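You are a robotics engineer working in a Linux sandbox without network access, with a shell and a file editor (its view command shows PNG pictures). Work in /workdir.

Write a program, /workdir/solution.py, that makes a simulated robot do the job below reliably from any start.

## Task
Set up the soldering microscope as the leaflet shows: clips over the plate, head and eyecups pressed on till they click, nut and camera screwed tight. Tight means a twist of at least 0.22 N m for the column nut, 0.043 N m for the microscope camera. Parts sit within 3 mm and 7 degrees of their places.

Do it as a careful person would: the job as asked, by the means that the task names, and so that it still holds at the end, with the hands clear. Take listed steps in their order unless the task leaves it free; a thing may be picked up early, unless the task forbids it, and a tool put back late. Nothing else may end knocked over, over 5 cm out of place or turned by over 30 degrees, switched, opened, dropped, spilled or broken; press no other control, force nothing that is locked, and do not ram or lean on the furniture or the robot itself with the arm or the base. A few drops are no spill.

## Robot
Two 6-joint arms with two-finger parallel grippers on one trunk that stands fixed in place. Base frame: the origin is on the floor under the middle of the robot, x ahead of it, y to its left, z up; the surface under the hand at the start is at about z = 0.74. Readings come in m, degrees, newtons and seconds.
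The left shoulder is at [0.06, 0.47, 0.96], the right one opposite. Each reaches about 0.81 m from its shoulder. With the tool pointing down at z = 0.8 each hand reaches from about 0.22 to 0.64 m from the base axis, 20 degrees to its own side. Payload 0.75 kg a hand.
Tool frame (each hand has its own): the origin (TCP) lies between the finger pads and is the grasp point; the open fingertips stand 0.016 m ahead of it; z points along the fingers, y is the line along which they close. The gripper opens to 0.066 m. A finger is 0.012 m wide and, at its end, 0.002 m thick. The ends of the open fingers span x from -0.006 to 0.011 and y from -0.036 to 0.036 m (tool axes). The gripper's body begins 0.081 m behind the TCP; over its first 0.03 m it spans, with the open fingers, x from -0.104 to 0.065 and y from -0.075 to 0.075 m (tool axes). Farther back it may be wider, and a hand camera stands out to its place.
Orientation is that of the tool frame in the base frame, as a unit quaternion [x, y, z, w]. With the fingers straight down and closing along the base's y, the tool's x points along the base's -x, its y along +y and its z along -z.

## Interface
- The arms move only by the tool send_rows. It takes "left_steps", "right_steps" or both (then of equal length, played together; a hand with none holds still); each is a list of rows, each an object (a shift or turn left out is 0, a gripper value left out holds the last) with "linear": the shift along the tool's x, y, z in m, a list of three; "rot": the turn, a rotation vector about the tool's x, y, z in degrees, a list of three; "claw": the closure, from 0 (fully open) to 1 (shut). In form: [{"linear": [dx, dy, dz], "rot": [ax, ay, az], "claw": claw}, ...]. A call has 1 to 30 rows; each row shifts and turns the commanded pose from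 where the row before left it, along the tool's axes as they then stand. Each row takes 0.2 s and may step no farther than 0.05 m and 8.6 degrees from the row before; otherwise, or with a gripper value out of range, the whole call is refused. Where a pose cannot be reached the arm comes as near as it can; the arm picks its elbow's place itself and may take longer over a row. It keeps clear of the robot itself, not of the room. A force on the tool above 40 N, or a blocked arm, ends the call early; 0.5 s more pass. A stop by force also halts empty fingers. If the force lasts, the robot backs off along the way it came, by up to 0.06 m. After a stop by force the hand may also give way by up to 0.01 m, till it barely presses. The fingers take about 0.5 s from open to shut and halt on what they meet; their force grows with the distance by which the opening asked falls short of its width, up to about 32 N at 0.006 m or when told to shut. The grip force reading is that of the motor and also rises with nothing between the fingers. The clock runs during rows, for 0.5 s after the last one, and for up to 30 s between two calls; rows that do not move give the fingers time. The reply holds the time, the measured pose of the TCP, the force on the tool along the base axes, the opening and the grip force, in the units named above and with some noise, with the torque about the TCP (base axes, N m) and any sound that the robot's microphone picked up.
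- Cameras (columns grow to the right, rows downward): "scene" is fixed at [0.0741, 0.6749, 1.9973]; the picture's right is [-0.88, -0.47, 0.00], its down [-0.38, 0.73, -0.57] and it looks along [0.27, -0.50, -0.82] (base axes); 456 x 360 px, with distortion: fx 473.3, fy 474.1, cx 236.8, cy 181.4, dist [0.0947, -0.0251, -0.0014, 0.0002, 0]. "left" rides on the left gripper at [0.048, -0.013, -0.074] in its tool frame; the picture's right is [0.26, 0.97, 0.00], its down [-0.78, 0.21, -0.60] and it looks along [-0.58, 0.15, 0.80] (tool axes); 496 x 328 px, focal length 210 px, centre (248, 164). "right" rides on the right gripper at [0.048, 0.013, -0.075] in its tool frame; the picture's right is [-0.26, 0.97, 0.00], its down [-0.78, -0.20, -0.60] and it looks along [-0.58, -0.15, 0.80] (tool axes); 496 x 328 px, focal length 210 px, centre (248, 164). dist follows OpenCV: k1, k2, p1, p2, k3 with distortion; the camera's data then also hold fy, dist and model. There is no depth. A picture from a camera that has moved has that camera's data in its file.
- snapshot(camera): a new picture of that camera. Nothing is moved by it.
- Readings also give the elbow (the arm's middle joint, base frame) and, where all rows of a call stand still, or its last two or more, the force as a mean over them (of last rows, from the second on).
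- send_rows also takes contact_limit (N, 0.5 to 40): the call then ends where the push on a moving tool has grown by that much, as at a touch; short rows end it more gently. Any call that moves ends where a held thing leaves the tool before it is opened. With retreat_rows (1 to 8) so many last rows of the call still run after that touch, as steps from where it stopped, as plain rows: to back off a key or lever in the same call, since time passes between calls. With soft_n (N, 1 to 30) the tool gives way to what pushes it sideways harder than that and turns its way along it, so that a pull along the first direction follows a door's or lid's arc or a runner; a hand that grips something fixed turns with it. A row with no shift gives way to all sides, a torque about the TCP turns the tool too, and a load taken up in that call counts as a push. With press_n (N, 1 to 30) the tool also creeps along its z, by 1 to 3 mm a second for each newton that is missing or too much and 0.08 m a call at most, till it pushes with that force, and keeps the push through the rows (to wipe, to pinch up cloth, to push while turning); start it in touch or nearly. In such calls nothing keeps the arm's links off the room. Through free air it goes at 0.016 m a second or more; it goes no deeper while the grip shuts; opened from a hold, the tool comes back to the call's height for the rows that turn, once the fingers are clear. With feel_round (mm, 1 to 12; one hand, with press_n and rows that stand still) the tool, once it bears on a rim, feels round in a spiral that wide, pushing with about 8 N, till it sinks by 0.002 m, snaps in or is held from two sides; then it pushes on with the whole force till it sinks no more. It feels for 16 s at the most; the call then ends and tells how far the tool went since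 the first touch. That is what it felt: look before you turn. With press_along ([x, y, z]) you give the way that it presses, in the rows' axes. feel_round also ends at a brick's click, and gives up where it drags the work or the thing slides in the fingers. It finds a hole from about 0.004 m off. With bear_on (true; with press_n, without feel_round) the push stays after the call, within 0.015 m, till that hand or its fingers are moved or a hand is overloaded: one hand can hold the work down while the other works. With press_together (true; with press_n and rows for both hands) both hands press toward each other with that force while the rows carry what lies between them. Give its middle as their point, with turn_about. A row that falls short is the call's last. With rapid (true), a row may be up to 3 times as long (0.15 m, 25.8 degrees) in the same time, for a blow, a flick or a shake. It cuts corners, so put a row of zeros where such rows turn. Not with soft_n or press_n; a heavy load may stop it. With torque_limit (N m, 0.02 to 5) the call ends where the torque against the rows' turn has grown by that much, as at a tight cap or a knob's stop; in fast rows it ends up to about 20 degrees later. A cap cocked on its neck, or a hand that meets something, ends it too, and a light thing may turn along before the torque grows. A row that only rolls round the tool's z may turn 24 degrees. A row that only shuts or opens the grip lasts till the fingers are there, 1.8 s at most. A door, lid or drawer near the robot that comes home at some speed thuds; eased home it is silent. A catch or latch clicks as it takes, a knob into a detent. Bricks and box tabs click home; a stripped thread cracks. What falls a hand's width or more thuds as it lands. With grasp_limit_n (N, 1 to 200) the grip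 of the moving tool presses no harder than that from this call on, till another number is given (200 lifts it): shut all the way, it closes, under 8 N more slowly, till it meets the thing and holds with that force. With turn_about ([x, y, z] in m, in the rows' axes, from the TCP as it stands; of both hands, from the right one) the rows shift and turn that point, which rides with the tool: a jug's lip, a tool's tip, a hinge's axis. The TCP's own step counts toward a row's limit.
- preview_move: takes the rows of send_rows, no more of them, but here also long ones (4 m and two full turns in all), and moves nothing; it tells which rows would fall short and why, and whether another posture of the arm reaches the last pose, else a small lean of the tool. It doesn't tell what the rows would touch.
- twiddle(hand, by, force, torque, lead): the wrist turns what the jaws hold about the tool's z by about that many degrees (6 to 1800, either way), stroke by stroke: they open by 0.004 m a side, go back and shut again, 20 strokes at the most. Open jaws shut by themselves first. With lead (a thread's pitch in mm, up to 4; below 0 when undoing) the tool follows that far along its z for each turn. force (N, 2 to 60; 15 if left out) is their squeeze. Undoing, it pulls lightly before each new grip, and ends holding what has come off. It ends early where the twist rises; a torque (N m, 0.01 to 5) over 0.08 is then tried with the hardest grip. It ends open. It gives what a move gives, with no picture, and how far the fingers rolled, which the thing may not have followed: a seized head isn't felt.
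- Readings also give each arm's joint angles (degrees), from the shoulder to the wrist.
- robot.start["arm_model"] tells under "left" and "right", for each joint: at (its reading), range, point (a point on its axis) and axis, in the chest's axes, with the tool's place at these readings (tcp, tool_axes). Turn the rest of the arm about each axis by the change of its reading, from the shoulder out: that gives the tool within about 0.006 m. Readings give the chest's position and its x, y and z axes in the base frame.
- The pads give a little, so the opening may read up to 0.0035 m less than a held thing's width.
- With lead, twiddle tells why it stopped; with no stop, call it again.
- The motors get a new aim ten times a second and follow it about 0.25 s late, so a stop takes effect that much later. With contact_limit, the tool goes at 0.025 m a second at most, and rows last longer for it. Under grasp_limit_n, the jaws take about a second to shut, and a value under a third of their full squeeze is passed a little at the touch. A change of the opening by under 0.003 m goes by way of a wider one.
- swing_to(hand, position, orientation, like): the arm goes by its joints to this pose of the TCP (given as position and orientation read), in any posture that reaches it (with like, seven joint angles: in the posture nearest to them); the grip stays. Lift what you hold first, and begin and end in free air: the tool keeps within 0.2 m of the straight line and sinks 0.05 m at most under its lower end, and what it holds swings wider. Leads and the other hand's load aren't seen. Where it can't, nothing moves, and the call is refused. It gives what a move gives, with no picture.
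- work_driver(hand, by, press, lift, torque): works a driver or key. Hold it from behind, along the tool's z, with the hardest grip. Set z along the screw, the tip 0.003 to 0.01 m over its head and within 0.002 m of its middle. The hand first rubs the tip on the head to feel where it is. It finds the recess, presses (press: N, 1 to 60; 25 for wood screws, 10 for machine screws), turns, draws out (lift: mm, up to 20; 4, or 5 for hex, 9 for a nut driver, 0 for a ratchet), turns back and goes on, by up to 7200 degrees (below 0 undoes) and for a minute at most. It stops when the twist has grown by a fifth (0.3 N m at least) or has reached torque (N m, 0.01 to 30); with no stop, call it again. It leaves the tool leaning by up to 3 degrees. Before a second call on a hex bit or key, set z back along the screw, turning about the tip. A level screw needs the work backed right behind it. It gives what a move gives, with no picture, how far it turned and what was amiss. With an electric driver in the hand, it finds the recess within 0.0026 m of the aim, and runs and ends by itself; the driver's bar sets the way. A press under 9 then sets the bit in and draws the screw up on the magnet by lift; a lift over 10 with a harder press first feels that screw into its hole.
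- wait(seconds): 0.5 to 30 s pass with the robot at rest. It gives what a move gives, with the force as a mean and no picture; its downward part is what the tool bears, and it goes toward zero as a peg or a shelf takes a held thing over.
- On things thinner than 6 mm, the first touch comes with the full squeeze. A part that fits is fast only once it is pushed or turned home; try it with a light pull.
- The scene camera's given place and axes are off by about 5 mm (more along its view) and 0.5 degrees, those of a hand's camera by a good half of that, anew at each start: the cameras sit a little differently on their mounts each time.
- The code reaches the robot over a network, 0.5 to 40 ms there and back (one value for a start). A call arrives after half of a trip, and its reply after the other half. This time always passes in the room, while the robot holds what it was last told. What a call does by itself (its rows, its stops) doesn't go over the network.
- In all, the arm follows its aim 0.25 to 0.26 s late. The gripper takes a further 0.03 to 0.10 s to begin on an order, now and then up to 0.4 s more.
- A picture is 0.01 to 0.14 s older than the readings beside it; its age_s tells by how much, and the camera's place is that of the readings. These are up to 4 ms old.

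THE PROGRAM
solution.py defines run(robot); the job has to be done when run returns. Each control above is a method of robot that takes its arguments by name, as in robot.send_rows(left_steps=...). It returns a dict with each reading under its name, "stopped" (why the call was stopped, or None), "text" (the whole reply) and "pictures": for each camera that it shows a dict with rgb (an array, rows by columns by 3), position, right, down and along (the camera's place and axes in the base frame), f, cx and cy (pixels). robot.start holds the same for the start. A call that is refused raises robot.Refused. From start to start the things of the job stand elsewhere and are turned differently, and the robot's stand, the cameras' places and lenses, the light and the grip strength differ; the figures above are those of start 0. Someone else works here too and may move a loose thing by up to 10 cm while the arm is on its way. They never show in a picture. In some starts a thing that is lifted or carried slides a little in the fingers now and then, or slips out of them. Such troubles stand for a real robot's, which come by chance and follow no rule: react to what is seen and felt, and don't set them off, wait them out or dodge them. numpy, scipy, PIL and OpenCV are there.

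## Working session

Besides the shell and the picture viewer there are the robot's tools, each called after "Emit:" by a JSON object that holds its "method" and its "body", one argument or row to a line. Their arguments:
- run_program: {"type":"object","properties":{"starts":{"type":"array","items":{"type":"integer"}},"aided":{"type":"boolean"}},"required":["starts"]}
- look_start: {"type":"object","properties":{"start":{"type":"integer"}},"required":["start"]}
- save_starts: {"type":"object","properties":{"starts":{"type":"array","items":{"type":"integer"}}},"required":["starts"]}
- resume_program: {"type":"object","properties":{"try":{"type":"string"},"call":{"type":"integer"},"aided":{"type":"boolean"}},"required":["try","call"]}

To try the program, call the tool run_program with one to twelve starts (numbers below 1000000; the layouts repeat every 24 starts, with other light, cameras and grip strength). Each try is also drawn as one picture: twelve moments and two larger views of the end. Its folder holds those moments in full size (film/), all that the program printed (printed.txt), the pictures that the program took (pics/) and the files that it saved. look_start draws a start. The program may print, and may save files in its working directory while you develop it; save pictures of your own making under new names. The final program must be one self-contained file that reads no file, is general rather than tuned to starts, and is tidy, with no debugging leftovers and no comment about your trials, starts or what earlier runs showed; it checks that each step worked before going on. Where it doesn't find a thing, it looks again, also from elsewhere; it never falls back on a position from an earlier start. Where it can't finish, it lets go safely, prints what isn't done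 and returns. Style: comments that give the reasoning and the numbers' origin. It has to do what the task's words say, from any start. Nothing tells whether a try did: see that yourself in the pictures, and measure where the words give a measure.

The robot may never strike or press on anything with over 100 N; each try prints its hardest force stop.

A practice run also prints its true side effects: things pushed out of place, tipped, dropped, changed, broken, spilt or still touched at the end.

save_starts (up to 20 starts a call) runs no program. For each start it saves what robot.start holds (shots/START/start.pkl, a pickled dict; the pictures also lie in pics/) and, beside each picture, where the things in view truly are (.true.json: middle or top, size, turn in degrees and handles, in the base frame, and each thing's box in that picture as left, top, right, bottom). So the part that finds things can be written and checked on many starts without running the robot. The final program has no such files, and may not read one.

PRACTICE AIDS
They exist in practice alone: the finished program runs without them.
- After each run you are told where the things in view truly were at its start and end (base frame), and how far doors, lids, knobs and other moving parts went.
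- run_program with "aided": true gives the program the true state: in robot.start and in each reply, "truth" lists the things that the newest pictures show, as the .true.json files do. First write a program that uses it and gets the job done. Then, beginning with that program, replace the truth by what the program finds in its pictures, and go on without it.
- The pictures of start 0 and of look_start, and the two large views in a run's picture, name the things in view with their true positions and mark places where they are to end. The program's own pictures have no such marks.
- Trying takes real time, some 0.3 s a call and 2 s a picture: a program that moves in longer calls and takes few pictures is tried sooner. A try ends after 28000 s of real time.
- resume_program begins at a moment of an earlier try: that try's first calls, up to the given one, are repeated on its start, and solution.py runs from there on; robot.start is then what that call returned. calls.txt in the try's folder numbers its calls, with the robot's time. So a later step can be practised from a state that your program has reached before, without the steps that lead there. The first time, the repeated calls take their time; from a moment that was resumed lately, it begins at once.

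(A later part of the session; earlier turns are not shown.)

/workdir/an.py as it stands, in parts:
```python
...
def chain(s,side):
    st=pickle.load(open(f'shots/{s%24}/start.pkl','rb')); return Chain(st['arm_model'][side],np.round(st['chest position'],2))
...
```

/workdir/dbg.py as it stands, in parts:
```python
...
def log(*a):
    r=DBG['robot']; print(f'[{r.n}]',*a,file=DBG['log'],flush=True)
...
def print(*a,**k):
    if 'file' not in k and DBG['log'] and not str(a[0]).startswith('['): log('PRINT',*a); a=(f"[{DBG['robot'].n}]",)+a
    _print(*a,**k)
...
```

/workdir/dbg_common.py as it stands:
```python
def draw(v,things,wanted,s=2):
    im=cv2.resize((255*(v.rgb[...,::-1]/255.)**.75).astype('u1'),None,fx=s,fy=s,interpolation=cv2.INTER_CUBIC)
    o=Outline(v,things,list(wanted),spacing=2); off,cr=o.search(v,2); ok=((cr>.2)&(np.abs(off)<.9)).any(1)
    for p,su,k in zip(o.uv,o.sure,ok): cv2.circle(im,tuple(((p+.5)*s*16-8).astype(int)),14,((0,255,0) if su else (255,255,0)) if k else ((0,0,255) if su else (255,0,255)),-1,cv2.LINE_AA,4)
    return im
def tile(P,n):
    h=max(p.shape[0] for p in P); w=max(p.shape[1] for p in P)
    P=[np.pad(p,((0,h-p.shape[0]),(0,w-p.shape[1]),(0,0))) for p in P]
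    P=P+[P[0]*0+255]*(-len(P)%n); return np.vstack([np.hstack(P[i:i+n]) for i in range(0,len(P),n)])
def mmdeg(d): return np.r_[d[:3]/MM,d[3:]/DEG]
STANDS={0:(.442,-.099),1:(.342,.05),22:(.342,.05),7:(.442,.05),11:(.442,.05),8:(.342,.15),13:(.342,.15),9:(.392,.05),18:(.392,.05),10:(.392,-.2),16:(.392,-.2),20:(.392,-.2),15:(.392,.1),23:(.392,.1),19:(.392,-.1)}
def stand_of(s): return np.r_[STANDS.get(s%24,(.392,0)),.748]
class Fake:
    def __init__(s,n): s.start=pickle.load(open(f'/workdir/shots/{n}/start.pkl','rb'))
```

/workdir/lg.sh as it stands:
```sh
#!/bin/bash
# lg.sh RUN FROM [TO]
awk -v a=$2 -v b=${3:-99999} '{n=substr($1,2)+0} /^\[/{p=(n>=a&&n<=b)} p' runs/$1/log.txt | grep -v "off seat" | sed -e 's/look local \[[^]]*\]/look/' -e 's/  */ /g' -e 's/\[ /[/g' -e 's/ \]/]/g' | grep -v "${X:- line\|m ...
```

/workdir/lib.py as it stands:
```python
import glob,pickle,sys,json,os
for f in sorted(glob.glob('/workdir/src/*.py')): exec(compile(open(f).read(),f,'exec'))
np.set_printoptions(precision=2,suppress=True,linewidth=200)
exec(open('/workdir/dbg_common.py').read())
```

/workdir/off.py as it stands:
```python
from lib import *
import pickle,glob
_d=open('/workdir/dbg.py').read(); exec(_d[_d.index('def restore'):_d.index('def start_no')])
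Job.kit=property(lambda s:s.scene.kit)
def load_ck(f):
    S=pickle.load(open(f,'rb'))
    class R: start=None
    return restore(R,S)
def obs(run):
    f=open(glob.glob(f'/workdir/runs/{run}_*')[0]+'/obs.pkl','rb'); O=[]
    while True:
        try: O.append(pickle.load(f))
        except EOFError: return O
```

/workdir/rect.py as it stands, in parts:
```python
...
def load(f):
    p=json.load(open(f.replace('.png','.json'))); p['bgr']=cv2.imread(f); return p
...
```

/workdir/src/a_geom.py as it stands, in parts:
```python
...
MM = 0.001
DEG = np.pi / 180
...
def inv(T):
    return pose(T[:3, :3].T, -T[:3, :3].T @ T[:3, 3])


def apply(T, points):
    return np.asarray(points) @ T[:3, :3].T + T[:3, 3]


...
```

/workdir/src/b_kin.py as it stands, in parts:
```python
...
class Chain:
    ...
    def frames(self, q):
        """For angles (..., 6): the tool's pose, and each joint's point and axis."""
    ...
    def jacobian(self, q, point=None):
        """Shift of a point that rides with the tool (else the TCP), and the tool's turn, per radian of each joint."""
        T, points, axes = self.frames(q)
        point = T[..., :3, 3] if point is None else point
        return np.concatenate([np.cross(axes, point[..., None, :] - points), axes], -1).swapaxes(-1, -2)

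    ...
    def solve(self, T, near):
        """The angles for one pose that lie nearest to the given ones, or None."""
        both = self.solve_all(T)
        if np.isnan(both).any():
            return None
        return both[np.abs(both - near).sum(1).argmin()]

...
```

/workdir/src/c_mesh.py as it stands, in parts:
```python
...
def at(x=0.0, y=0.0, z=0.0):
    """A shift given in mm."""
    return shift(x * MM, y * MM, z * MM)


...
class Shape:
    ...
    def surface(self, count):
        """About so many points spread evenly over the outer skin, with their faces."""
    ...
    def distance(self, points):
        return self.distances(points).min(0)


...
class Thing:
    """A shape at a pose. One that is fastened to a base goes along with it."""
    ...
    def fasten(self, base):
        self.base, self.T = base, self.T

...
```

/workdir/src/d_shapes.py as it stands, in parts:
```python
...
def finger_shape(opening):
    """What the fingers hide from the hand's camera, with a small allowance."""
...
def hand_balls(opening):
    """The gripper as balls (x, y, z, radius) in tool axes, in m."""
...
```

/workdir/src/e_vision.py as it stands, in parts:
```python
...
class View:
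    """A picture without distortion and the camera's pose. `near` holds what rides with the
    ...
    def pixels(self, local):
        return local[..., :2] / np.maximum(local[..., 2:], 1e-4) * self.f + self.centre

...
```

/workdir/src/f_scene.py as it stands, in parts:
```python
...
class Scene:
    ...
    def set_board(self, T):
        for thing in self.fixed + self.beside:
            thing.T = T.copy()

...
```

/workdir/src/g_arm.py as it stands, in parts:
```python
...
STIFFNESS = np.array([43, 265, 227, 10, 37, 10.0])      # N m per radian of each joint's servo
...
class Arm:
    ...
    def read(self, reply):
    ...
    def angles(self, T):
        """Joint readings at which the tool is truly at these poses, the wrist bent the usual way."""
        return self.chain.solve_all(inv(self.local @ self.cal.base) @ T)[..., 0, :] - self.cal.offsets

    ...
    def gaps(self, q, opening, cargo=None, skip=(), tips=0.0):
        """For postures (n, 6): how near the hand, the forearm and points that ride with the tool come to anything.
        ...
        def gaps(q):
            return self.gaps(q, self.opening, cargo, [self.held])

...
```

```bash
cd /workdir; cat > vh.py <<'E'
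# vh.py RUN:call ... : zoomed held part
from off import *
import sys
exec(open('dbg_common.py').read())
def load_obs(run):
    f=open(f'/workdir/runs/{run}/obs.pkl','rb'); O=[]
    while True:
        try: O.append(pickle.load(f))
        except EOFError: break
    return O
job=load_ck(sorted(glob.glob('runs/057_start39/ck_*.pkl'))[0]); sc=job.scene; K=job.kit
def setup(o):
    for p in K: p.fasten(None)
    sc.set_board(o['board']); sc.stand.T=o['stand']; sc.parts=[]
    for p,(T,ins,m) in zip(K,o['parts']):
        p.T=T
        if m: p.fasten(p.parent)
        if ins: sc.parts.append(p)
    v=View.__new__(View); v.rgb,v.f,v.centre,v.T,v.info,v.prior=[o[k] for k in('rgb','f','centre','T','info','prior')]; v.size=np.array(v.rgb.shape[1::-1])
    v.near=[Thing(finger_shape(o['opening']),inv(o['mount']),'fingers')]
    held=None if o['held'] is None else K[o['held']]
    if held: v.near.append(Thing(held.shape,inv(o['mount'])@o['hold']))
    return v,held
def zoom(v,th,T,things,S=7,R=45):
    c=v.pixels(apply(inv(v.T)@T,np.array([[0,0,.018]])))[0]
    raw=cv2.resize((255*(v.rgb[...,::-1]/255.)**.7).astype('u1'),None,fx=S,fy=S,interpolation=cv2.INTER_CUBIC)
    im=draw(v,things,[th],S); x,y=(np.maximum(c-R,0)*S).astype(int)
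    return [cv2.resize(a[y:y+2*R*S,x:x+2*R*S],(480,480),interpolation=cv2.INTER_AREA) for a in(raw,im)]
if __name__=='__main__':
    P=[]; C={}
    for a in sys.argv[1:]:
        run,n=a.split(':'); run=run if '_' in run else '057_start'+run
        if run not in C: C[run]=load_obs(run)
        o=[o for o in C[run] if o['n']==int(n)][0]; v,held=setup(o)
        th=v.near[1] if held else K[o['loose'][0]]
        P+=zoom(v,th,v.T@th.T if held else th.T,[t for t in sc.things if t is not held])
    cv2.imwrite('v/a.jpg',tile(P,4))
E
python vh.py 39:150 39:155 26:192 32:150 39:394 39:400
```

```text
(no output)
```

View /workdir/v/a.jpg

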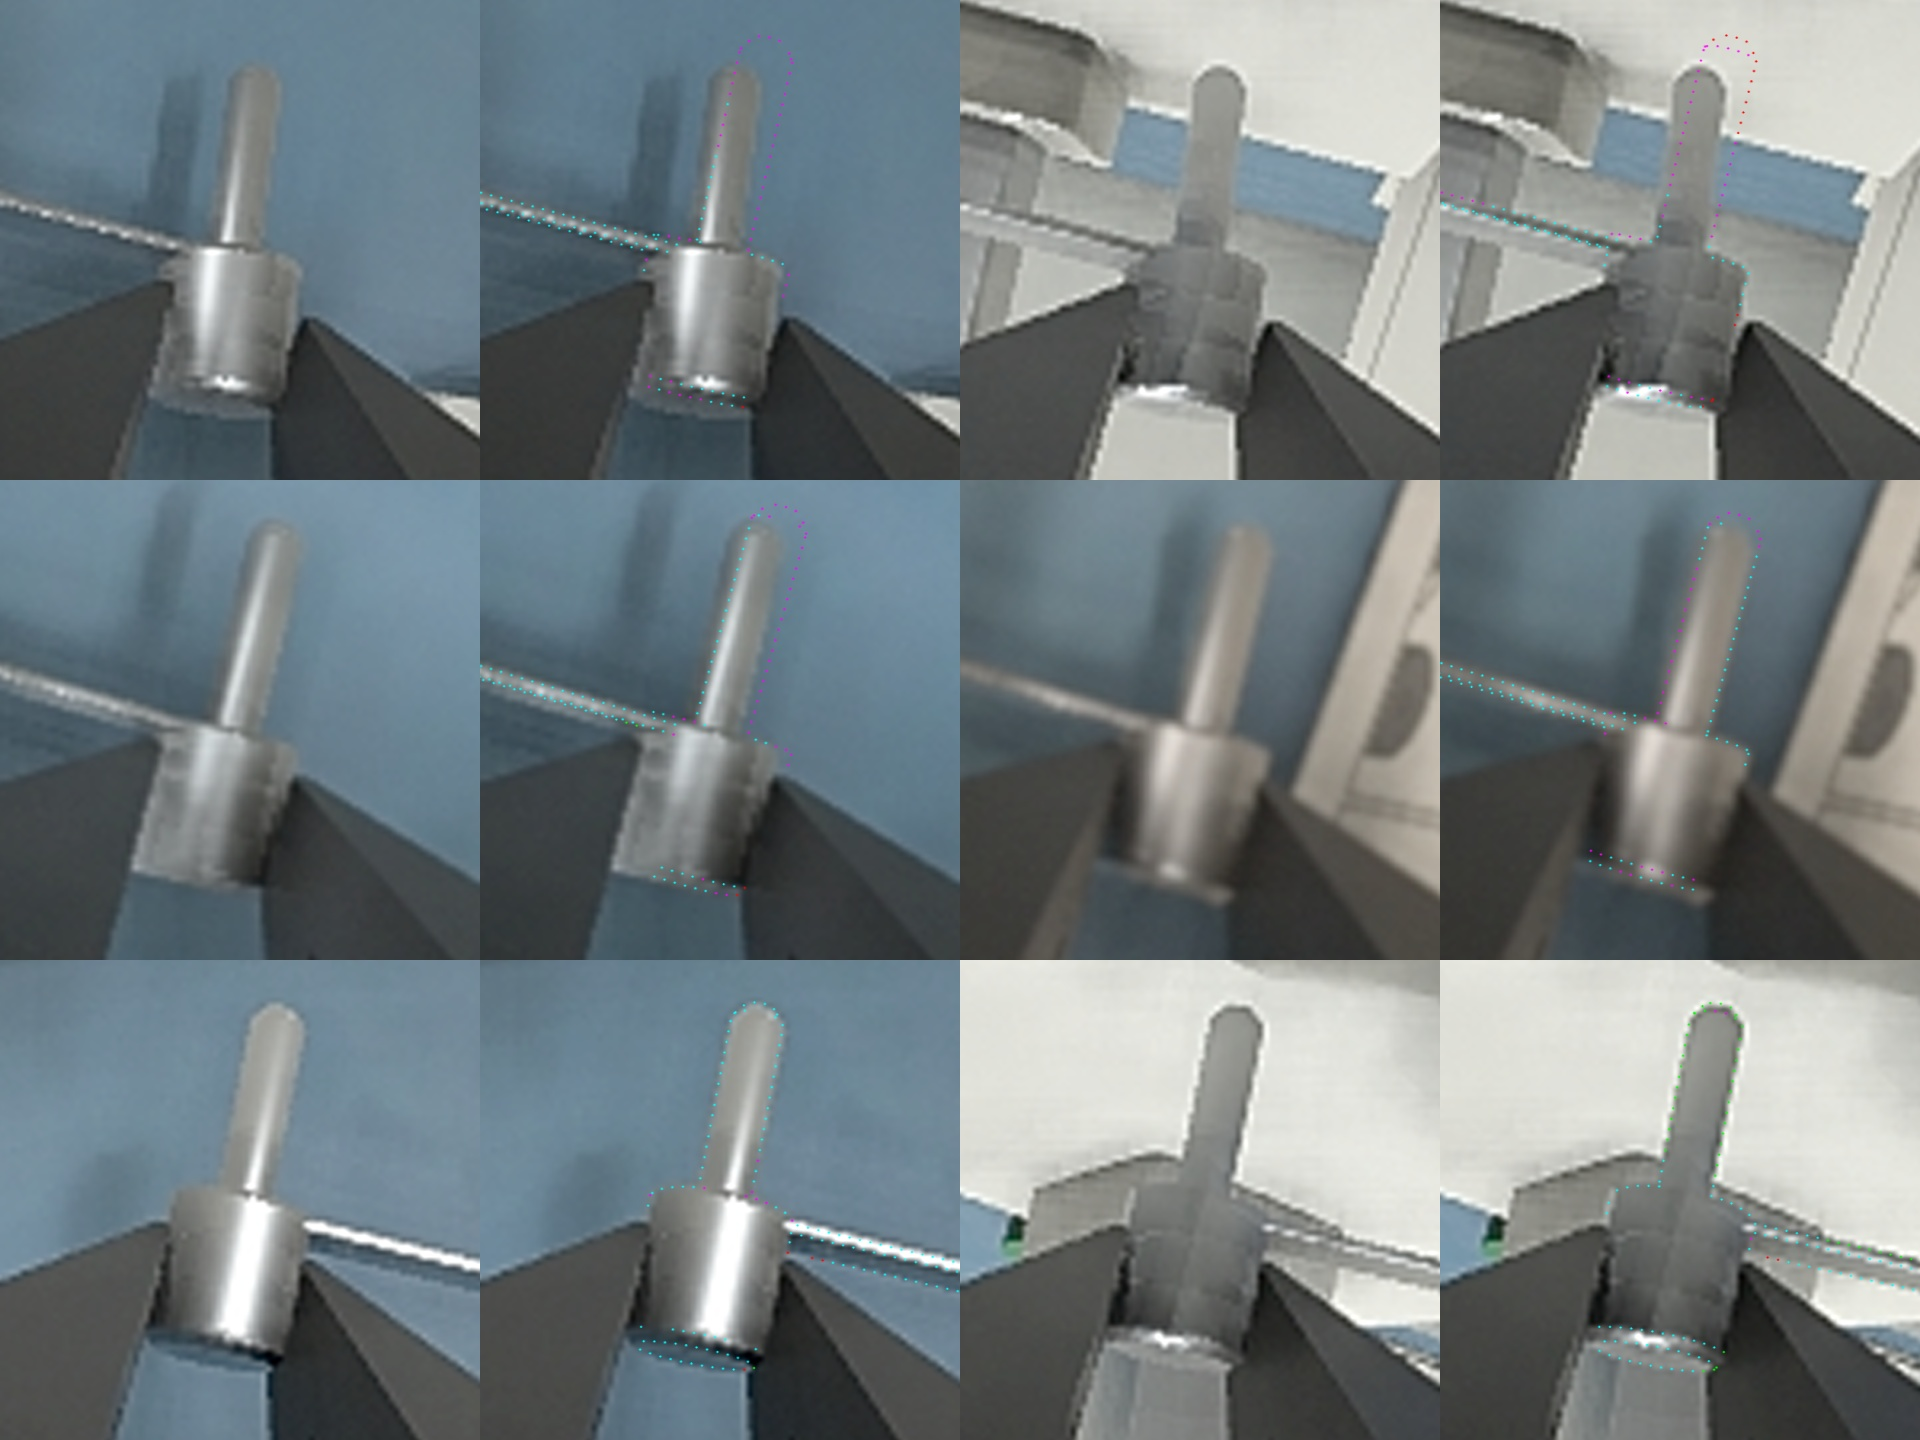

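```bash
cd /workdir; for r in 28 31 33 34 40 41 45 70 39; do echo == $r; grep "PRINT" runs/057_start$r/log.txt | sed -e 's/PRINT Trying again: //' -e 's/; the commanded.*//' | cut -c1-170 | awk 'NR<=14'; done
```

```text
== 28
[147] the left arm was stopped: stopped in row 3 (left hand): the force on the tool passed its limit at 42 N (the readings are from after the stop)
[155] the stage clip is not where it was.
[188] the fingers do not get round the stage clip.
[310] the stage clip is not in its place.
[318] the stage clip lies otherwise than it seemed to.
[361] the fingers missed the stage clip.
[375] the fingers missed the stage clip.
[386] the stage clip lies otherwise than it seemed to.
[427] the left arm was stopped: stopped in row 4 (left hand): the force on the tool passed its limit at 40 N (the readings are from after the stop)
[441] the fingers do not get round the stage clip.
[442] the left arm was stopped: stopped in row 1 (left hand): the force on the tool passed its limit at 40 N (the readings are from after the stop)
[903] the ring light is not where it was.
== 31
[125] the stage clip is not where it was.
[198] the left arm was stopped: stopped in row 16 (left hand): the force on the tool passed its limit at 42 N (the readings are from after the stop)
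[202] as it is held, the stage clip cannot be put there.
[261] the left arm was stopped: stopped in row 11 (left hand): the force on the tool passed its limit at 40 N (the readings are from after the stop)
[263] as it is held, the stage clip cannot be put there.
[336] the left arm was stopped: stopped in row 14 (left hand): the held thing left the tool
[367] there is no room for the fingers beside the stage clip.
[402] the stage clip is not where it was.
== 33
[284] the focus arm is not where it was.
[770] the right arm does not reach that far.
[773] as it is held, the eyecup cannot be put there.
== 34
== 40
[122] the fingers do not get round the stage clip.
[302] the fingers do not get round the focus arm.
== 41
[145] the fingers do not get round the stage clip.
[654] the zoom body is not in its place.
[685] the zoom body sticks.
[709] the zoom body sticks.
[784] the zoom body sticks.
[808] the zoom body sticks.
[841] the zoom body does not go in.
== 45
[97] the fingers missed the stage plate.
[104] the stage plate is not where it was.
[135] the fingers missed the stage plate.
== 70
[630] the zoom body sticks.
[654] the zoom body sticks.
[803] the right arm was stopped: stopped in row 8 (right hand): the held thing left the tool
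[1025] the microscope camera does not go in.
[1058] the microscope camera does not go in.
== 39
[170] the stage clip is not where it was.
[241] the fingers do not get round the stage clip.
[281] the stage clip sticks.
[300] the stage clip is not in its place.
[334] the stage clip is not where it was.
[804] the zoom body sticks.
[828] the zoom body sticks.
```

```bash
cd /workdir; X=mass W=170 ./lg.sh 057_start28 136 147; echo; X=mass W=170 ./lg.sh 057_start28 414 427; echo;  X=mass W=170 ./lg.sh 057_start31 188 198
```

```text
[136] look stand [-0. 0.1 0.1] 0.00 | stage clip 0.86/121 d[-0.2 0. -0. -0. -0.1 -0.1] truth-me [-0.2 0.5 -0.3] tilt 90/90
[136] PLAN stage clip left cost 4.5 lean 45 rank 0 final True 4s
[140] grip 66.0 -> 65.6 0.1 [0.2 0.1 -0.3 0. -0.2 -0.1]
[141] look stand [-0. 0. 0.1] 0.39 | stage clip 0.71/133 d[-0. 0.2 -0. 0. -0. -0.1] truth-me [-0.2 0.3 -0.2] tilt 90/90
[142] line 24 miss [0.3 0.6 -0.6 0.4 -0.1 -0.] F [-3.8 1.2 4.]
[143] look stand [-0. 0. 0.1] 0.36 | stage clip 0.74/289 d[0.1 -0.1 -0. -0. -0.1 -0.] truth-me [-0.2 0.3 -0.2] tilt 90/90
[144] grip 29.0 -> 28.6 0.6 [-0. -1.5 0.8 -0.3 0. 0.]
[145] line 12 miss [2.6 3.2 7.4 -0.7 -0.2 0.7] F [-16.1 6.5 22.3]
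[146] line 8 miss [4.1 3.4 7.1 -1. -0.2 1.3] F [-15. 9.4 30.5]
[147] REPLY send_rows stopped in row 3 (left hand): the force on the tool passed its limit at 42 N (the readings are from after the stop); the commanded pose is now the m
[147] PRINT Trying again: the left arm was stopped: stopped in row 3 (left hand): the force on the tool passed its limit at 42 N (the readings are from after the stop); t

[418] PLAN stage clip left cost 11.4 lean 60 rank 0 final False 5s
[421] look stand [0.2 -0.3 -0.] 0.89 | stage clip 0.79/135 d[-0.3 0.4 -0.1 0.1 0.1 0.3] truth-me [-0.8 -0.4 -0.2] tilt 90/90
[422] line 25 miss [-1. 0.3 -1.2 0.1 0.1 -0.3] F [-5.2 1.8 3.5]
[423] look stand [0.1 -0.3 -0.1] 0.93 | stage clip 0.76/298 d[0.2 0.1 -0.2 0.2 0.2 0.3] truth-me [-0.9 -0.5 -0.2] tilt 90/90
[424] grip 25.0 -> 25.2 0.3 [1.2 -1.8 2.5 0. -0.2 -0.2]
[425] line 12 miss [2.8 1.3 7.1 -0.6 -0.5 0.7] F [-14.4 7.5 19.8]
[426] line 8 miss [3.6 1. 7. -0.6 -0.6 0.7] F [-13.2 5.7 23.2]
[427] REPLY send_rows stopped in row 4 (left hand): the force on the tool passed its limit at 40 N (the readings are from after the stop); the commanded pose is now the m
[427] PRINT Trying again: the left arm was stopped: stopped in row 4 (left hand): the force on the tool passed its limit at 40 N (the readings are from after the stop); t

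[189] look stand [-0.1 -0. 0.] 0.88 | held 0.61/51 d[0.2 -0. 0.3 -0.1 -3.1 -0.2] truth-me [-1.9 1.5 -0.7] tilt 7/3
[190] line 17 miss [4. -5.2 13.8 -1.2 -1.5 -0.2] F [0.4 -0.1 13.8]
[191] look stand [-0.1 0.2 -0.] 0.89 | held 0.47/60 d[0. 0.2 -0.1 -0. -0.3 -0.] truth-me [-4.2 2.3 0.6] tilt 12/1
[192] line 21 miss [4.4 -7.5 18. -1.6 -2.6 -0.4] F [-1.8 2.4 21.7]
[193] line 28 miss [4.6 -11.1 25.6 -2.6 -2.6 -0.2] F [-4. 3.7 34.1]
[193] touch() h 32.9 -> 30.4 off [5.9 -12.6 -2.6 -2.6 -0.2] F [-4. 3.7 34.1]
[194] stir(3.0, 0.002) h 30.4 -> 7.2 off [-9.7 10.3 1.9 3.2 0.7] F [-4.7 5.5 4.5]
[195] line 16 miss [-4.1 6.1 -11.1 1. 1.4 0.4] F [-6.9 7.5 11.4]
[196] look stand [-0. 0.2 0.] 0.88 | held 0.37/56 d[-0. -0. 0. -0. -0.4 -0.1] truth-me [-6. 3.5 1.7] tilt 33/2
[197] look stand [0. 0.3 0.] 0.89 | held 0.55/41 d[-0. -0.1 -0.1 -0.3 -9.4 -1.1] truth-me [-3.6 2.9 1.2] tilt 33/11
[198] REPLY send_rows stopped in row 16 (left hand): the force on the tool passed its limit at 42 N (the readings are from after the stop); the commanded pose is now the 
[198] PRINT Trying again: the left arm was stopped: stopped in row 16 (left hand): the force on the tool passed its limit at 42 N (the readings are from after the stop); 
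```

```bash
cd /workdir; grep "PLAN" runs/057_start31/log.txt | head -8; grep "PLAN" runs/057_start28/log.txt | head -20; sed -n '145,147p;425,427p' runs/057_start28/calls.txt | cut -c1-200; ls runs/057_start28/film; python vo.py 057_start28 143 423; cat off.py
```

```text
[90] PLAN stage plate left cost 1.9 lean 0 rank 1 final True 4s
[120] PLAN stage clip left cost 5.4 lean -50 rank 0 final True 2s
[146] PLAN stage clip left cost 5.9 lean 60 rank 0 final False 10s
[172] PLAN stage clip left cost 6.0 lean -50 rank 0 final True 1s
[236] PLAN stage clip left cost 6.6 lean 60 rank 0 final True 1s
[295] PLAN stage clip left cost 9.4 lean -60 rank 0 final True 8s
[362] PLAN stage clip left cost 5.0 lean 20 rank 0 final True 3s
[369] PLAN stage clip left cost 6.8 lean 20 rank 0 final True 2s
[87] PLAN stage plate left cost 2.9 lean 0 rank 1 final True 4s
[112] PLAN stage clip left cost 3.8 lean -90 rank 0 final False 12s
[136] PLAN stage clip left cost 4.5 lean 45 rank 0 final True 4s
[149] PLAN stage clip left cost 7.1 lean 50 rank 0 final True 2s
[178] PLAN stage clip left cost 8.0 lean 60 rank 0 final True 4s
[277] PLAN stage clip left cost 9.8 lean 60 rank 0 final True 8s
[310] PLAN stage clip left cost 4.6 lean 10 rank 0 final True 2s
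[320] PLAN stage clip left cost 3.5 lean 0 rank 0 final True 4s
[347] PLAN stage clip left cost 3.6 lean -20 rank 0 final True 0s
[364] PLAN stage clip left cost 4.1 lean -20 rank 0 final True 0s
[378] PLAN stage clip left cost 3.9 lean 20 rank 0 final True 0s
[418] PLAN stage clip left cost 11.4 lean 60 rank 0 final False 5s
[430] PLAN stage clip left cost 12.0 lean -50 rank 0 final False 12s
[477] PLAN stage clip left cost 3.7 lean -90 rank 1 final False 6s
[499] PLAN stage clip left cost 7.0 lean -50 rank 0 final False 3s
[525] PLAN stage clip right cost 0.1 lean 0 rank 0 final True 0s
[559] PLAN long spacer left cost 5.4 lean 40 rank 0 final True 0s
[588] PLAN focus arm left cost 2.7 lean 30 rank 0 final True 0s
[613] PLAN red collar right cost 0.2 lean 0 rank 0 final False 4s
[640] PLAN red collar right cost 2.7 lean -20 rank 1 final True 0s
145 274.9 s send_rows
146 275.8 s send_rows
147 276.8 s send_rows
425 717.4 s send_rows
426 718.3 s send_rows
427 719.6 s send_rows
00_0s.png
01_54s.png
02_94s.png
03_194s.png
04_301s.png
05_477s.png
06_653s.png
07_905s.png
08_1115s.png
09_1372s.png
10_1603s.png
11_1886s.png
from lib import *
import pickle,glob
_d=open('/workdir/dbg.py').read(); exec(_d[_d.index('def restore'):_d.index('def start_no')])
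Job.kit=property(lambda s:s.scene.kit)
def load_ck(f):
    S=pickle.load(open(f,'rb'))
    class R: start=None
    return restore(R,S)
def obs(run):
    f=open(glob.glob(f'/workdir/runs/{run}_*')[0]+'/obs.pkl','rb'); O=[]
    while True:
        try: O.append(pickle.load(f))
        except EOFError: return O
```

View /workdir/runs/057_start28/film.png

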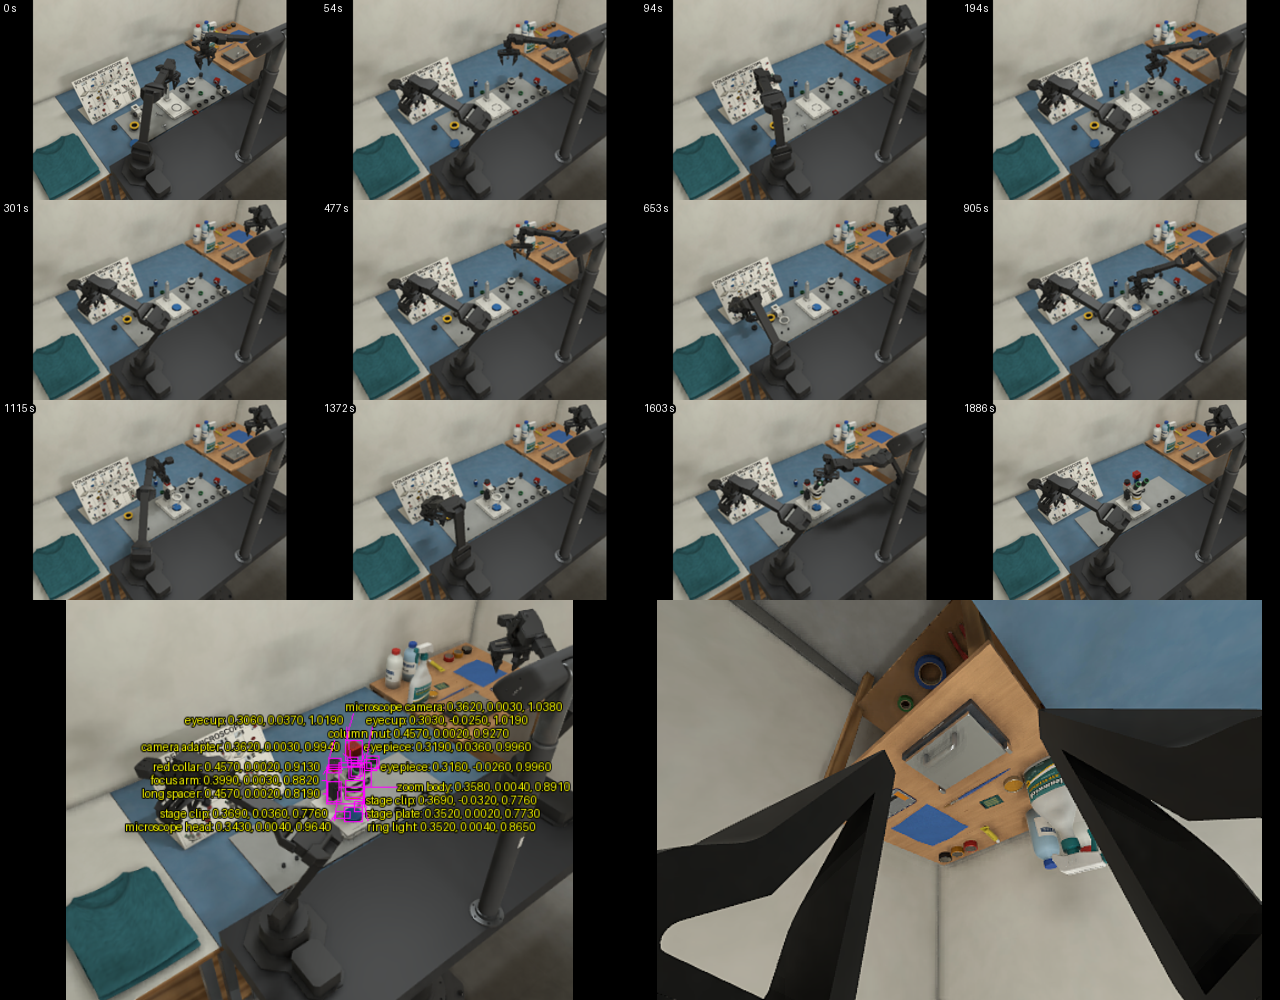

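```bash
cd /workdir; cat > t58.py <<'E'
import sys
src=open('vh.py').read(); __name__='x'; exec(src)
np.set_printoptions(precision=1,suppress=True,linewidth=200)
for a in sys.argv[1:]:
    run,n=a.split(':'); run=run if '_' in run else '057_start'+run
    job=load_ck(sorted(glob.glob(f'runs/{run}/ck_*.pkl'))[0]); sc=job.scene; K=job.kit
    o=[o for o in load_obs(run) if o['n']<=int(n)][-1]; v,held=setup(o)
    tool=v.T@inv(o['mount'])@at(z=5)
    print(a,o['n'],'tool',tool[:3,3]/MM,'x',tool[:3,0]*10,'z',tool[:3,2]*10,'part',[K[k].middle/MM for k in o['loose']])
    B=hand_balls(0.028); P=apply(tool,B[:,:3]); R=[]
    for t in sc.things:
        d=t.shape.distance(apply(inv(t.T),P))-B[:,3]; k=d.argmin()
        # nearest point of thing in tool axes
        S=apply(inv(tool)@t.T,t.shape.surface(3000)[0]); j=np.linalg.norm(S-B[k,:3],axis=1).argmin()
        R.append((d[k]/MM,t.name,B[k]/MM,S[j]/MM))
    for r in sorted(R,key=lambda r:r[0])[:6]: print('   %.1f'%r[0],*r[1:])
    for arm in sc.arms:
        q=arm.angles(tool)
        if not np.isnan(q).any(): print('  ',arm.side,q/DEG,'gap',arm.gaps(q[None],.028,skip=[K[k] for k in o['loose']]+[sc.table,sc.board])/MM)
E
python t58.py 28:143 28:423 28:186 28:439 40:120 41:143 39:239 40:300
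```

```text
28:143 143 tool [479.6 346.1 772.1] x [ 4.  -5.9  7.1] z [ 3.2 -6.3 -7.1] part [array([510.2, 324.7, 753.2])]
   10.0 stage clip [ 3.5 14.  16.2  0. ] [ 3.1  6.7 23.8]
   10.5 board [ -1.6 -15.6  16.2   0. ] [-7.3 -9.1 26. ]
   18.5 table [ -1.6 -15.6  16.2   0. ] [-18.7  -1.6  26.5]
   26.3 ring light [-19.5  37.  -36.    0. ] [-20.7  59.4 -22.1]
   26.7 column nut [-19.5 -37.  -36.    0. ] [-44.4 -36.9 -25.9]
   50.3 focus arm [ 8.5 15.6 16.2  0. ] [37.1 40.3 49.4]
   left [  0.1  32.7 120.  -86.3  39.3 -41.7] gap [26.3]
28:423 423 tool [490.  333.8 776.5] x [ 8.6 -2.1  4.7] z [ 3.4 -4.6 -8.2] part [array([520.9, 331.5, 753.2])]
   9.4 board [ -1.6 -15.6  16.2   0. ] [ -8.9 -14.   24.1]
   11.0 stage clip [  8.5 -15.6  16.2   0. ] [ 14.1 -16.9  25.6]
   17.4 table [ -1.6 -15.6  16.2   0. ] [ -0.1 -36.3  30.1]
   32.6 column nut [-19.5 -37.  -36.    0. ] [-38.8 -59.  -21.2]
   39.5 ring light [-16.1  32.9 -26.    0. ] [-53.8  39.9 -15.6]
   39.8 focus arm [ 9.3 16.9 13.   0. ] [ 5.7 54.9 27.2]
   left [ -7.3  29.  118.3 -74.5  25.3 -96.9] gap [30.]
28:186 183 tool [497.5 344.3 777.6] x [ 5.1 -7.2  4.7] z [-0.5 -5.7 -8.2] part [array([518.1, 323.1, 753.2])]
   10.5 board [ -1.6 -15.6  16.2   0. ] [ -2.8 -23.3  25.3]
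   10.6 stage clip [  8.5 -15.6  16.2   0. ] [ 12.3 -17.3  26. ]
   18.5 table [ -1.6 -15.6  16.2   0. ] [-14.4 -29.1  26.1]
   45.5 column nut [-19.5 -18.6 -36.    0. ] [-61.4 -22.1 -18.3]
   50.0 focus arm [ 8.5 15.6 16.2  0. ] [42.6 40.1 43.9]
   52.9 ring light [-10.2  25.9  -9.    0. ] [-26.6  70.9  14.7]
   left [ -1.8  38.4  97.7 -44.2  55.1 -88. ] gap [30.]
28:439 436 tool [490.4 332.2 778.8] x [-7.9  1.1 -6.1] z [ 4.9 -4.9 -7.3] part [array([520.5, 331.2, 753.1])]
   8.8 board [ 8.5 15.6 16.2  0. ] [14.8 16.  22.8]
   10.7 stage clip [ 3.5 14.  16.2  0. ] [ 4.1  7.2 25.2]
   16.8 table [ 8.5 15.6 16.2  0. ] [31.2 17.2 19.6]
   22.5 ring light [ 55. -13. -80.  13.] [ 74.4 -19.1 -50.6]
   28.6 column nut [ 26.7  39.3 -44.    0. ] [ 39.9  61.  -30.2]
   38.6 focus arm [ -1.6 -15.6  16.2   0. ] [  1.9 -53.1  28.2]
   left [  -7.4   29.   124.8 -111.9   26.7  118.9] gap [22.5]
40:120 117 tool [495.8 234.6 776.8] x [-9.7  2.4 -0. ] z [ -0.1  -0.7 -10. ] part [array([506.6, 248.4, 745.3])]
   10.8 stage clip [-1.6 15.6 16.2  0. ] [-3.5 15.7 26.9]
   19.5 table [ 8.5 15.6 16.2  0. ] [23.4 25.3 35. ]
   21.2 leaflet [-99.2  17.  -99.6  10. ] [-121.1   25.4  -77.5]
   25.2 ring light [11.4 15.1  4.   0. ] [36.1 10.6  7.2]
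   30.3 board [ -1.6 -15.6  16.2   0. ] [-23.2 -41.3  40. ]
   86.4 column nut [ 16.5 -29.2 -17.    0. ] [  31.8 -106.    19.8]
   left [-26.2  43.7  78.3  -7.6  58.5 -11.6] gap [21.2]
41:143 141 tool [305.1 225.3 774.7] x [ 0.7 -7.9  6.1] z [-3.6 -5.9 -7.2] part [array([312.2, 192.7, 753.3])]
   8.9 board [ -1.6 -15.6  16.2   0. ] [  1.  -25.6  26.2]
   9.6 stage clip [ -1.6 -14.   16.2   0. ] [ 1.  -7.4 23.6]
   16.9 table [ -1.6 -15.6  16.2   0. ] [ -9.3 -32.4  25.5]
   17.1 holders [-13.  -16.9 -17.    0. ] [-29.4 -20.  -12.2]
   24.0 focus arm [-19.5 -37.  -36.    0. ] [-22.  -59.3 -27.1]
   29.1 stage clip [-22.6 -39.3 -44.    0. ] [-51.6 -38.4 -39.6]
   left [-21.5  31.2 121.4 -59.   55.4 -61.8] gap [17.1]
39:239 234 tool [505.1 538.8 767.2] x [ 5.8 -5.4  6.1] z [ 1.3 -6.7 -7.3] part [array([531.8, 517.4, 745.2])]
   9.4 table [ -1.6 -15.6  16.2   0. ] [-21.7 -22.6   9.3]
   11.7 stage clip [  3.5 -14.   16.2   0. ] [ 1.5 -6.1 25.3]
   40.4 board [ 8.5 15.6 16.2  0. ] [10.6 40.3 52.9]
   55.1 leaflet [ 17. -66. -86.  12.] [  46.3 -109.2  -43.3]
   62.2 column nut [ 8.5 15.6 16.2  0. ] [44.9 41.7 59.5]
   93.3 ring light [ 8.5 15.6 16.2  0. ] [  9.9 101.6  52.6]
   left [ 26.6  43.1  94.9 -45.4  64.1 -73. ] gap [30.]
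40:300 298 tool [467.5  45.2 803.7] x [ 7.1 -0.1  7. ] z [ 7.   0.1 -7.1] part [array([438.4,  46.1, 773.3])]
   -3.8 focus arm [ 3.5 15.6 16.2  0. ] [ 6.1 14.9 13.5]
   28.0 zoom body [-17.  66. -86.  12.] [-14.3  83.3 -49.1]
   35.6 holders [-99.2 -17.  -99.6  10. ] [-135.6  -17.5  -72. ]
   42.9 board [-1.6 15.6 16.2  0. ] [-30.3  16.5  48.1]
   50.9 table [-1.6 15.6 16.2  0. ] [-41.8   8.2  48.1]
   51.9 column nut [-13.  -29.2 -17.    0. ] [-48.6 -57.9   7.6]
   left [-56.5  48.9  74.4  54.3  46.9  84.1] gap [28.]
   right [ 62.8  61.7  49.7 -51.9  53.9 -89.2] gap [28.]
```

```bash
cd /workdir; cat > t59.py <<'E'
import sys,re
src=open('vh.py').read(); __name__='x'; exec(src)
np.set_printoptions(precision=2,suppress=True,linewidth=200)
for a in sys.argv[1:]:
    run,n=a.split(':'); run=run if '_' in run else '057_start'+run
    job=load_ck(sorted(glob.glob(f'runs/{run}/ck_*.pkl'))[0]); sc=job.scene; K=job.kit
    o=[o for o in load_obs(run) if o['n']<=int(n)][-1]; v,held=setup(o)
    tool=v.T@inv(o['mount'])@at(z=5); arm=sc.arms[0]; q=arm.angles(tool); J=arm.chain.jacobian(q)
    print(a,q/DEG,'joints',(arm.chain.frames(q[None])[1][0][[1,2,4]]/MM).round().tolist())
    for l in open(f'runs/{run}/log.txt'):
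        m=re.match(r'\[(\d+)\]\s+line \d+ miss \[(.*?)\] F \[(.*?)\]',l)
        if m and o['n']-2<int(m[1])<o['n']+6:
            d=np.array(m[2].split(),float)*np.repeat([MM,DEG],3); dq=np.linalg.solve(J,d)
            print('  ',m[1],m[2],'| dq',dq/DEG,'torque',dq*STIFFNESS,'F',m[3])
print(arm.chain.__dict__.keys()); print({k:np.array(v)/DEG for k,v in arm.chain.__dict__.items() if k in('low','high','ranges','limits')})
E
python t59.py 28:143 28:423 28:186 28:439 40:120 41:143 39:239
```

```text
28:143 [  0.08  32.68 120.   -86.33  39.27 -41.72] joints [[60.0, 470.0, 960.0], [272.0, 470.0, 1180.0], [410.0, 471.0, 914.0]]
   142  0.3  0.6 -0.6  0.4 -0.1 -0.  | dq [-0.06 -0.02 -0.01  0.07 -0.39  0.07] torque [-0.05 -0.11 -0.03  0.01 -0.25  0.01] F -3.8  1.2  4. 
   145  2.6  3.2  7.4 -0.7 -0.2  0.7 | dq [ 0.68 -0.94  0.04  0.47  0.66 -1.04] torque [ 0.51 -4.34  0.16  0.08  0.42 -0.18] F -16.1   6.5  22.3
   146  4.1  3.4  7.1 -1.  -0.2  1.3 | dq [ 0.72 -0.75 -0.03 -0.31  0.66 -0.86] torque [ 0.54 -3.49 -0.12 -0.05  0.43 -0.15] F -15.    9.4  30.5
   148  2.2 -1.2  5.   0.2 -1.  -0.5 | dq [-0.19 -0.68 -0.06  0.06 -0.05  0.4 ] torque [-0.14 -3.16 -0.24  0.01 -0.03  0.07] F  6.8 -0.4 -6.4
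28:423 [ -7.33  29.01 118.27 -74.52  25.34 -96.93] joints [[60.0, 470.0, 960.0], [256.0, 445.0, 1193.0], [417.0, 424.0, 941.0]]
   422 -1.   0.3 -1.2  0.1  0.1 -0.3 | dq [0.05 0.12 0.05 0.15 0.1  0.22] torque [0.04 0.57 0.21 0.03 0.06 0.04] F -5.2  1.8  3.5
   425  2.8  1.3  7.1 -0.6 -0.5  0.7 | dq [ 0.35 -0.92  0.08 -0.18  0.32 -0.45] torque [ 0.26 -4.25  0.31 -0.03  0.21 -0.08] F -14.4   7.5  19.8
   426  3.6  1.   7.  -0.6 -0.6  0.7 | dq [ 0.32 -0.83 -0.05 -0.31  0.28 -0.33] torque [ 0.24 -3.82 -0.21 -0.05  0.18 -0.06] F -13.2   5.7  23.2
28:186 [ -1.78  38.37  97.7  -44.2   55.14 -88.03] joints [[60.0, 470.0, 960.0], [293.0, 463.0, 1158.0], [501.0, 456.0, 942.0]]
   182  0.2  0.  -0.3  0.1 -0.2 -0.2 | dq [-0.04  0.01 -0.01  0.07 -0.12  0.2 ] torque [-0.03  0.07 -0.04  0.01 -0.08  0.03] F 1.6 0.5 2.5
   185  1.6  1.6  1.7  0.1 -0.2  0.3 | dq [ 0.18 -0.21 -0.09  0.11 -0.04 -0.22] torque [ 0.13 -0.97 -0.34  0.02 -0.03 -0.04] F -3.6  1.4  6.1
   186  1.6  1.3  1.5 -0.1 -0.2  0.3 | dq [ 0.21 -0.13 -0.09 -0.12  0.02 -0.01] torque [ 0.16 -0.6  -0.36 -0.02  0.01 -0.  ] F -5.2  2.   5.5
   187  3.1  4.4  6.7 -0.2 -0.1  0.7 | dq [ 0.67 -0.69 -0.28  0.2   0.7  -0.63] torque [ 0.5  -3.19 -1.1   0.03  0.45 -0.11] F -6.4  5.  16.5
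   188  2.   0.7  3.4 -0.5 -0.4  0.8 | dq [ 0.29 -0.44  0.25 -0.81 -0.16  0.19] torque [ 0.22 -2.03  0.99 -0.14 -0.11  0.03] F -5.7  4.2 20.4
28:439 [  -7.38   28.99  124.82 -111.94   26.75  118.9 ] joints [[60.0, 470.0, 960.0], [256.0, 445.0, 1194.0], [387.0, 428.0, 924.0]]
   435 -1.  -0.7 -0.4  0.   0.1 -0.2 | dq [-0.07  0.01  0.08  0.19  0.06 -0.09] torque [-0.05  0.05  0.3   0.03  0.04 -0.02] F -4.7  0.5  3.7
   438  1.2  1.   3.7 -0.  -0.3  0.2 | dq [ 0.12 -0.58  0.07  0.28 -0.15 -0.38] torque [ 0.09 -2.7   0.29  0.05 -0.09 -0.07] F -11.8   4.8  13.6
   439  1.8  0.3  3.4 -0.5 -0.4  0.5 | dq [ 0.12 -0.36  0.08 -0.7   0.28  0.18] torque [ 0.09 -1.65  0.31 -0.12  0.18  0.03] F -9.   4.  19.1
   440  4.5  1.5  8.5 -1.2 -0.7  1.2 | dq [ 0.45 -0.94  0.04 -0.6   0.59 -0.63] torque [ 0.34 -4.33  0.18 -0.1   0.38 -0.11] F -20.6   8.3  31.1
   441  1.1 -4.   4.3 -0.3 -0.6 -0.7 | dq [-0.34 -0.42 -0.16  0.39  0.35 -0.18] torque [-0.25 -1.93 -0.64  0.07  0.23 -0.03] F -13.7   3.9  26.8
40:120 [-26.17  43.68  78.29  -7.56  58.52 -11.63] joints [[60.0, 470.0, 960.0], [285.0, 360.0, 1136.0], [513.0, 247.0, 977.0]]
   116  0.9 -0.   1.9 -0.1 -0.2  0.1 | dq [ 0.05 -0.21 -0.02 -0.   -0.   -0.05] torque [ 0.03 -0.95 -0.08 -0.   -0.   -0.01] F -5.4  3.2  2.6
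   119 -1.1  0.7 -1.5  0.4  0.4 -0.1 | dq [-0.06  0.26 -0.19  0.25  0.45 -0.14] torque [-0.04  1.19 -0.74  0.04  0.29 -0.02] F -6.9  2.9  3.1
   120  1.6 -0.6  0.7 -0.2 -0.4 -0.  | dq [ 0.02 -0.05 -0.06 -0.03 -0.33  0.07] torque [ 0.02 -0.23 -0.24 -0.01 -0.21  0.01] F 12.4 -6.  -5.5
   121  2.6 -0.7  5.3 -0.2 -0.7 -0.1 | dq [ 0.01 -0.54 -0.13  0.15 -0.04  0.03] torque [ 0.01 -2.51 -0.52  0.03 -0.03  0.01] F -4.   2.3  7. 
   122  3.1 -0.7  5.  -0.5 -0.8 -0.1 | dq [ 0.12 -0.56 -0.02 -0.14 -0.33  0.33] torque [ 0.09 -2.58 -0.06 -0.02 -0.21  0.06] F -6.   3.4 12.8
41:143 [-21.46  31.22 121.42 -58.97  55.4  -61.78] joints [[60.0, 470.0, 960.0], [252.0, 394.0, 1186.0], [380.0, 344.0, 919.0]]
   140 -1.3 -0.7 -0.6 -0.   0.  -0.2 | dq [-0.2   0.06  0.09 -0.09 -0.08  0.16] torque [-0.15  0.3   0.35 -0.02 -0.05  0.03] F 0.9 0.5 2.9
   143 -0.7  0.8 -0.5  0.2 -0.  -0.  | dq [ 0.01 -0.06  0.17  0.12 -0.16 -0.06] torque [ 0.   -0.27  0.69  0.02 -0.1  -0.01] F -2.3  1.2  3.7
   144  2.2  2.   1.8 -0.2 -0.2  0.2 | dq [ 0.5  -0.27  0.    0.14  0.21  0.14] torque [ 0.38 -1.25  0.    0.02  0.14  0.02] F -4.8  5.  11. 
   145  2.6  1.7  2.  -0.2 -0.3  0.2 | dq [ 0.47 -0.31 -0.05  0.14  0.16  0.12] torque [ 0.35 -1.41 -0.2   0.02  0.11  0.02] F -3.3  6.5 13.9
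   146 -3.5 -2.2 -1.7  0.2  0.1 -0.7 | dq [-0.66  0.22  0.04  0.09 -0.14  0.02] torque [-0.5   1.01  0.15  0.02 -0.09  0.  ] F  3.3 -1.9 -6.5
39:239 [ 26.57  43.12  94.9  -45.4   64.08 -72.98] joints [[60.0, 470.0, 960.0], [282.0, 581.0, 1138.0], [462.0, 671.0, 915.0]]
   233 -0.2  0.3 -0.   0.3 -0.2 -0.  | dq [-0.01 -0.19  0.26  0.03 -0.37  0.19] torque [-0.01 -0.89  1.03  0.   -0.24  0.03] F 2.4 1.5 2.7
   236 -0.   0.6 -0.8  0.3 -0.1 -0.1 | dq [-0.01  0.01  0.02  0.16 -0.26  0.12] torque [-0.01  0.05  0.08  0.03 -0.17  0.02] F -2.7 -1.2  2.5
   237  0.2  3.9  1.7  0.1 -0.2  0.2 | dq [ 0.45 -0.14 -0.2   0.17  0.2   0.03] torque [ 0.34 -0.67 -0.79  0.03  0.13  0.01] F -0.8  3.7  7.8
   238  0.2  3.8  1.6 -0.  -0.1  0.2 | dq [ 0.45 -0.07 -0.29  0.18  0.33 -0.06] torque [ 0.34 -0.31 -1.17  0.03  0.22 -0.01] F -3.4  1.9  8.6
   239  0.4 -6.  -1.1  0.1  0.3 -0.9 | dq [-0.85  0.14 -0.1   0.29  0.03 -0.25] torque [-0.64  0.63 -0.38  0.05  0.02 -0.04] F  0.8  0.9 -5.5
dict_keys(['points', 'signs', 'tcp', 'shoulder', 'limits', 'upper', 'crank', 'fore', 'hand'])
{'limits': array([[-175.  ,  175.  ],
       [-104.  ,   70.  ],
       [  19.23,  178.  ],
       [-175.  ,  175.  ],
       [-105.  ,  126.  ],
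       [-175.  ,  175.  ]])}
```

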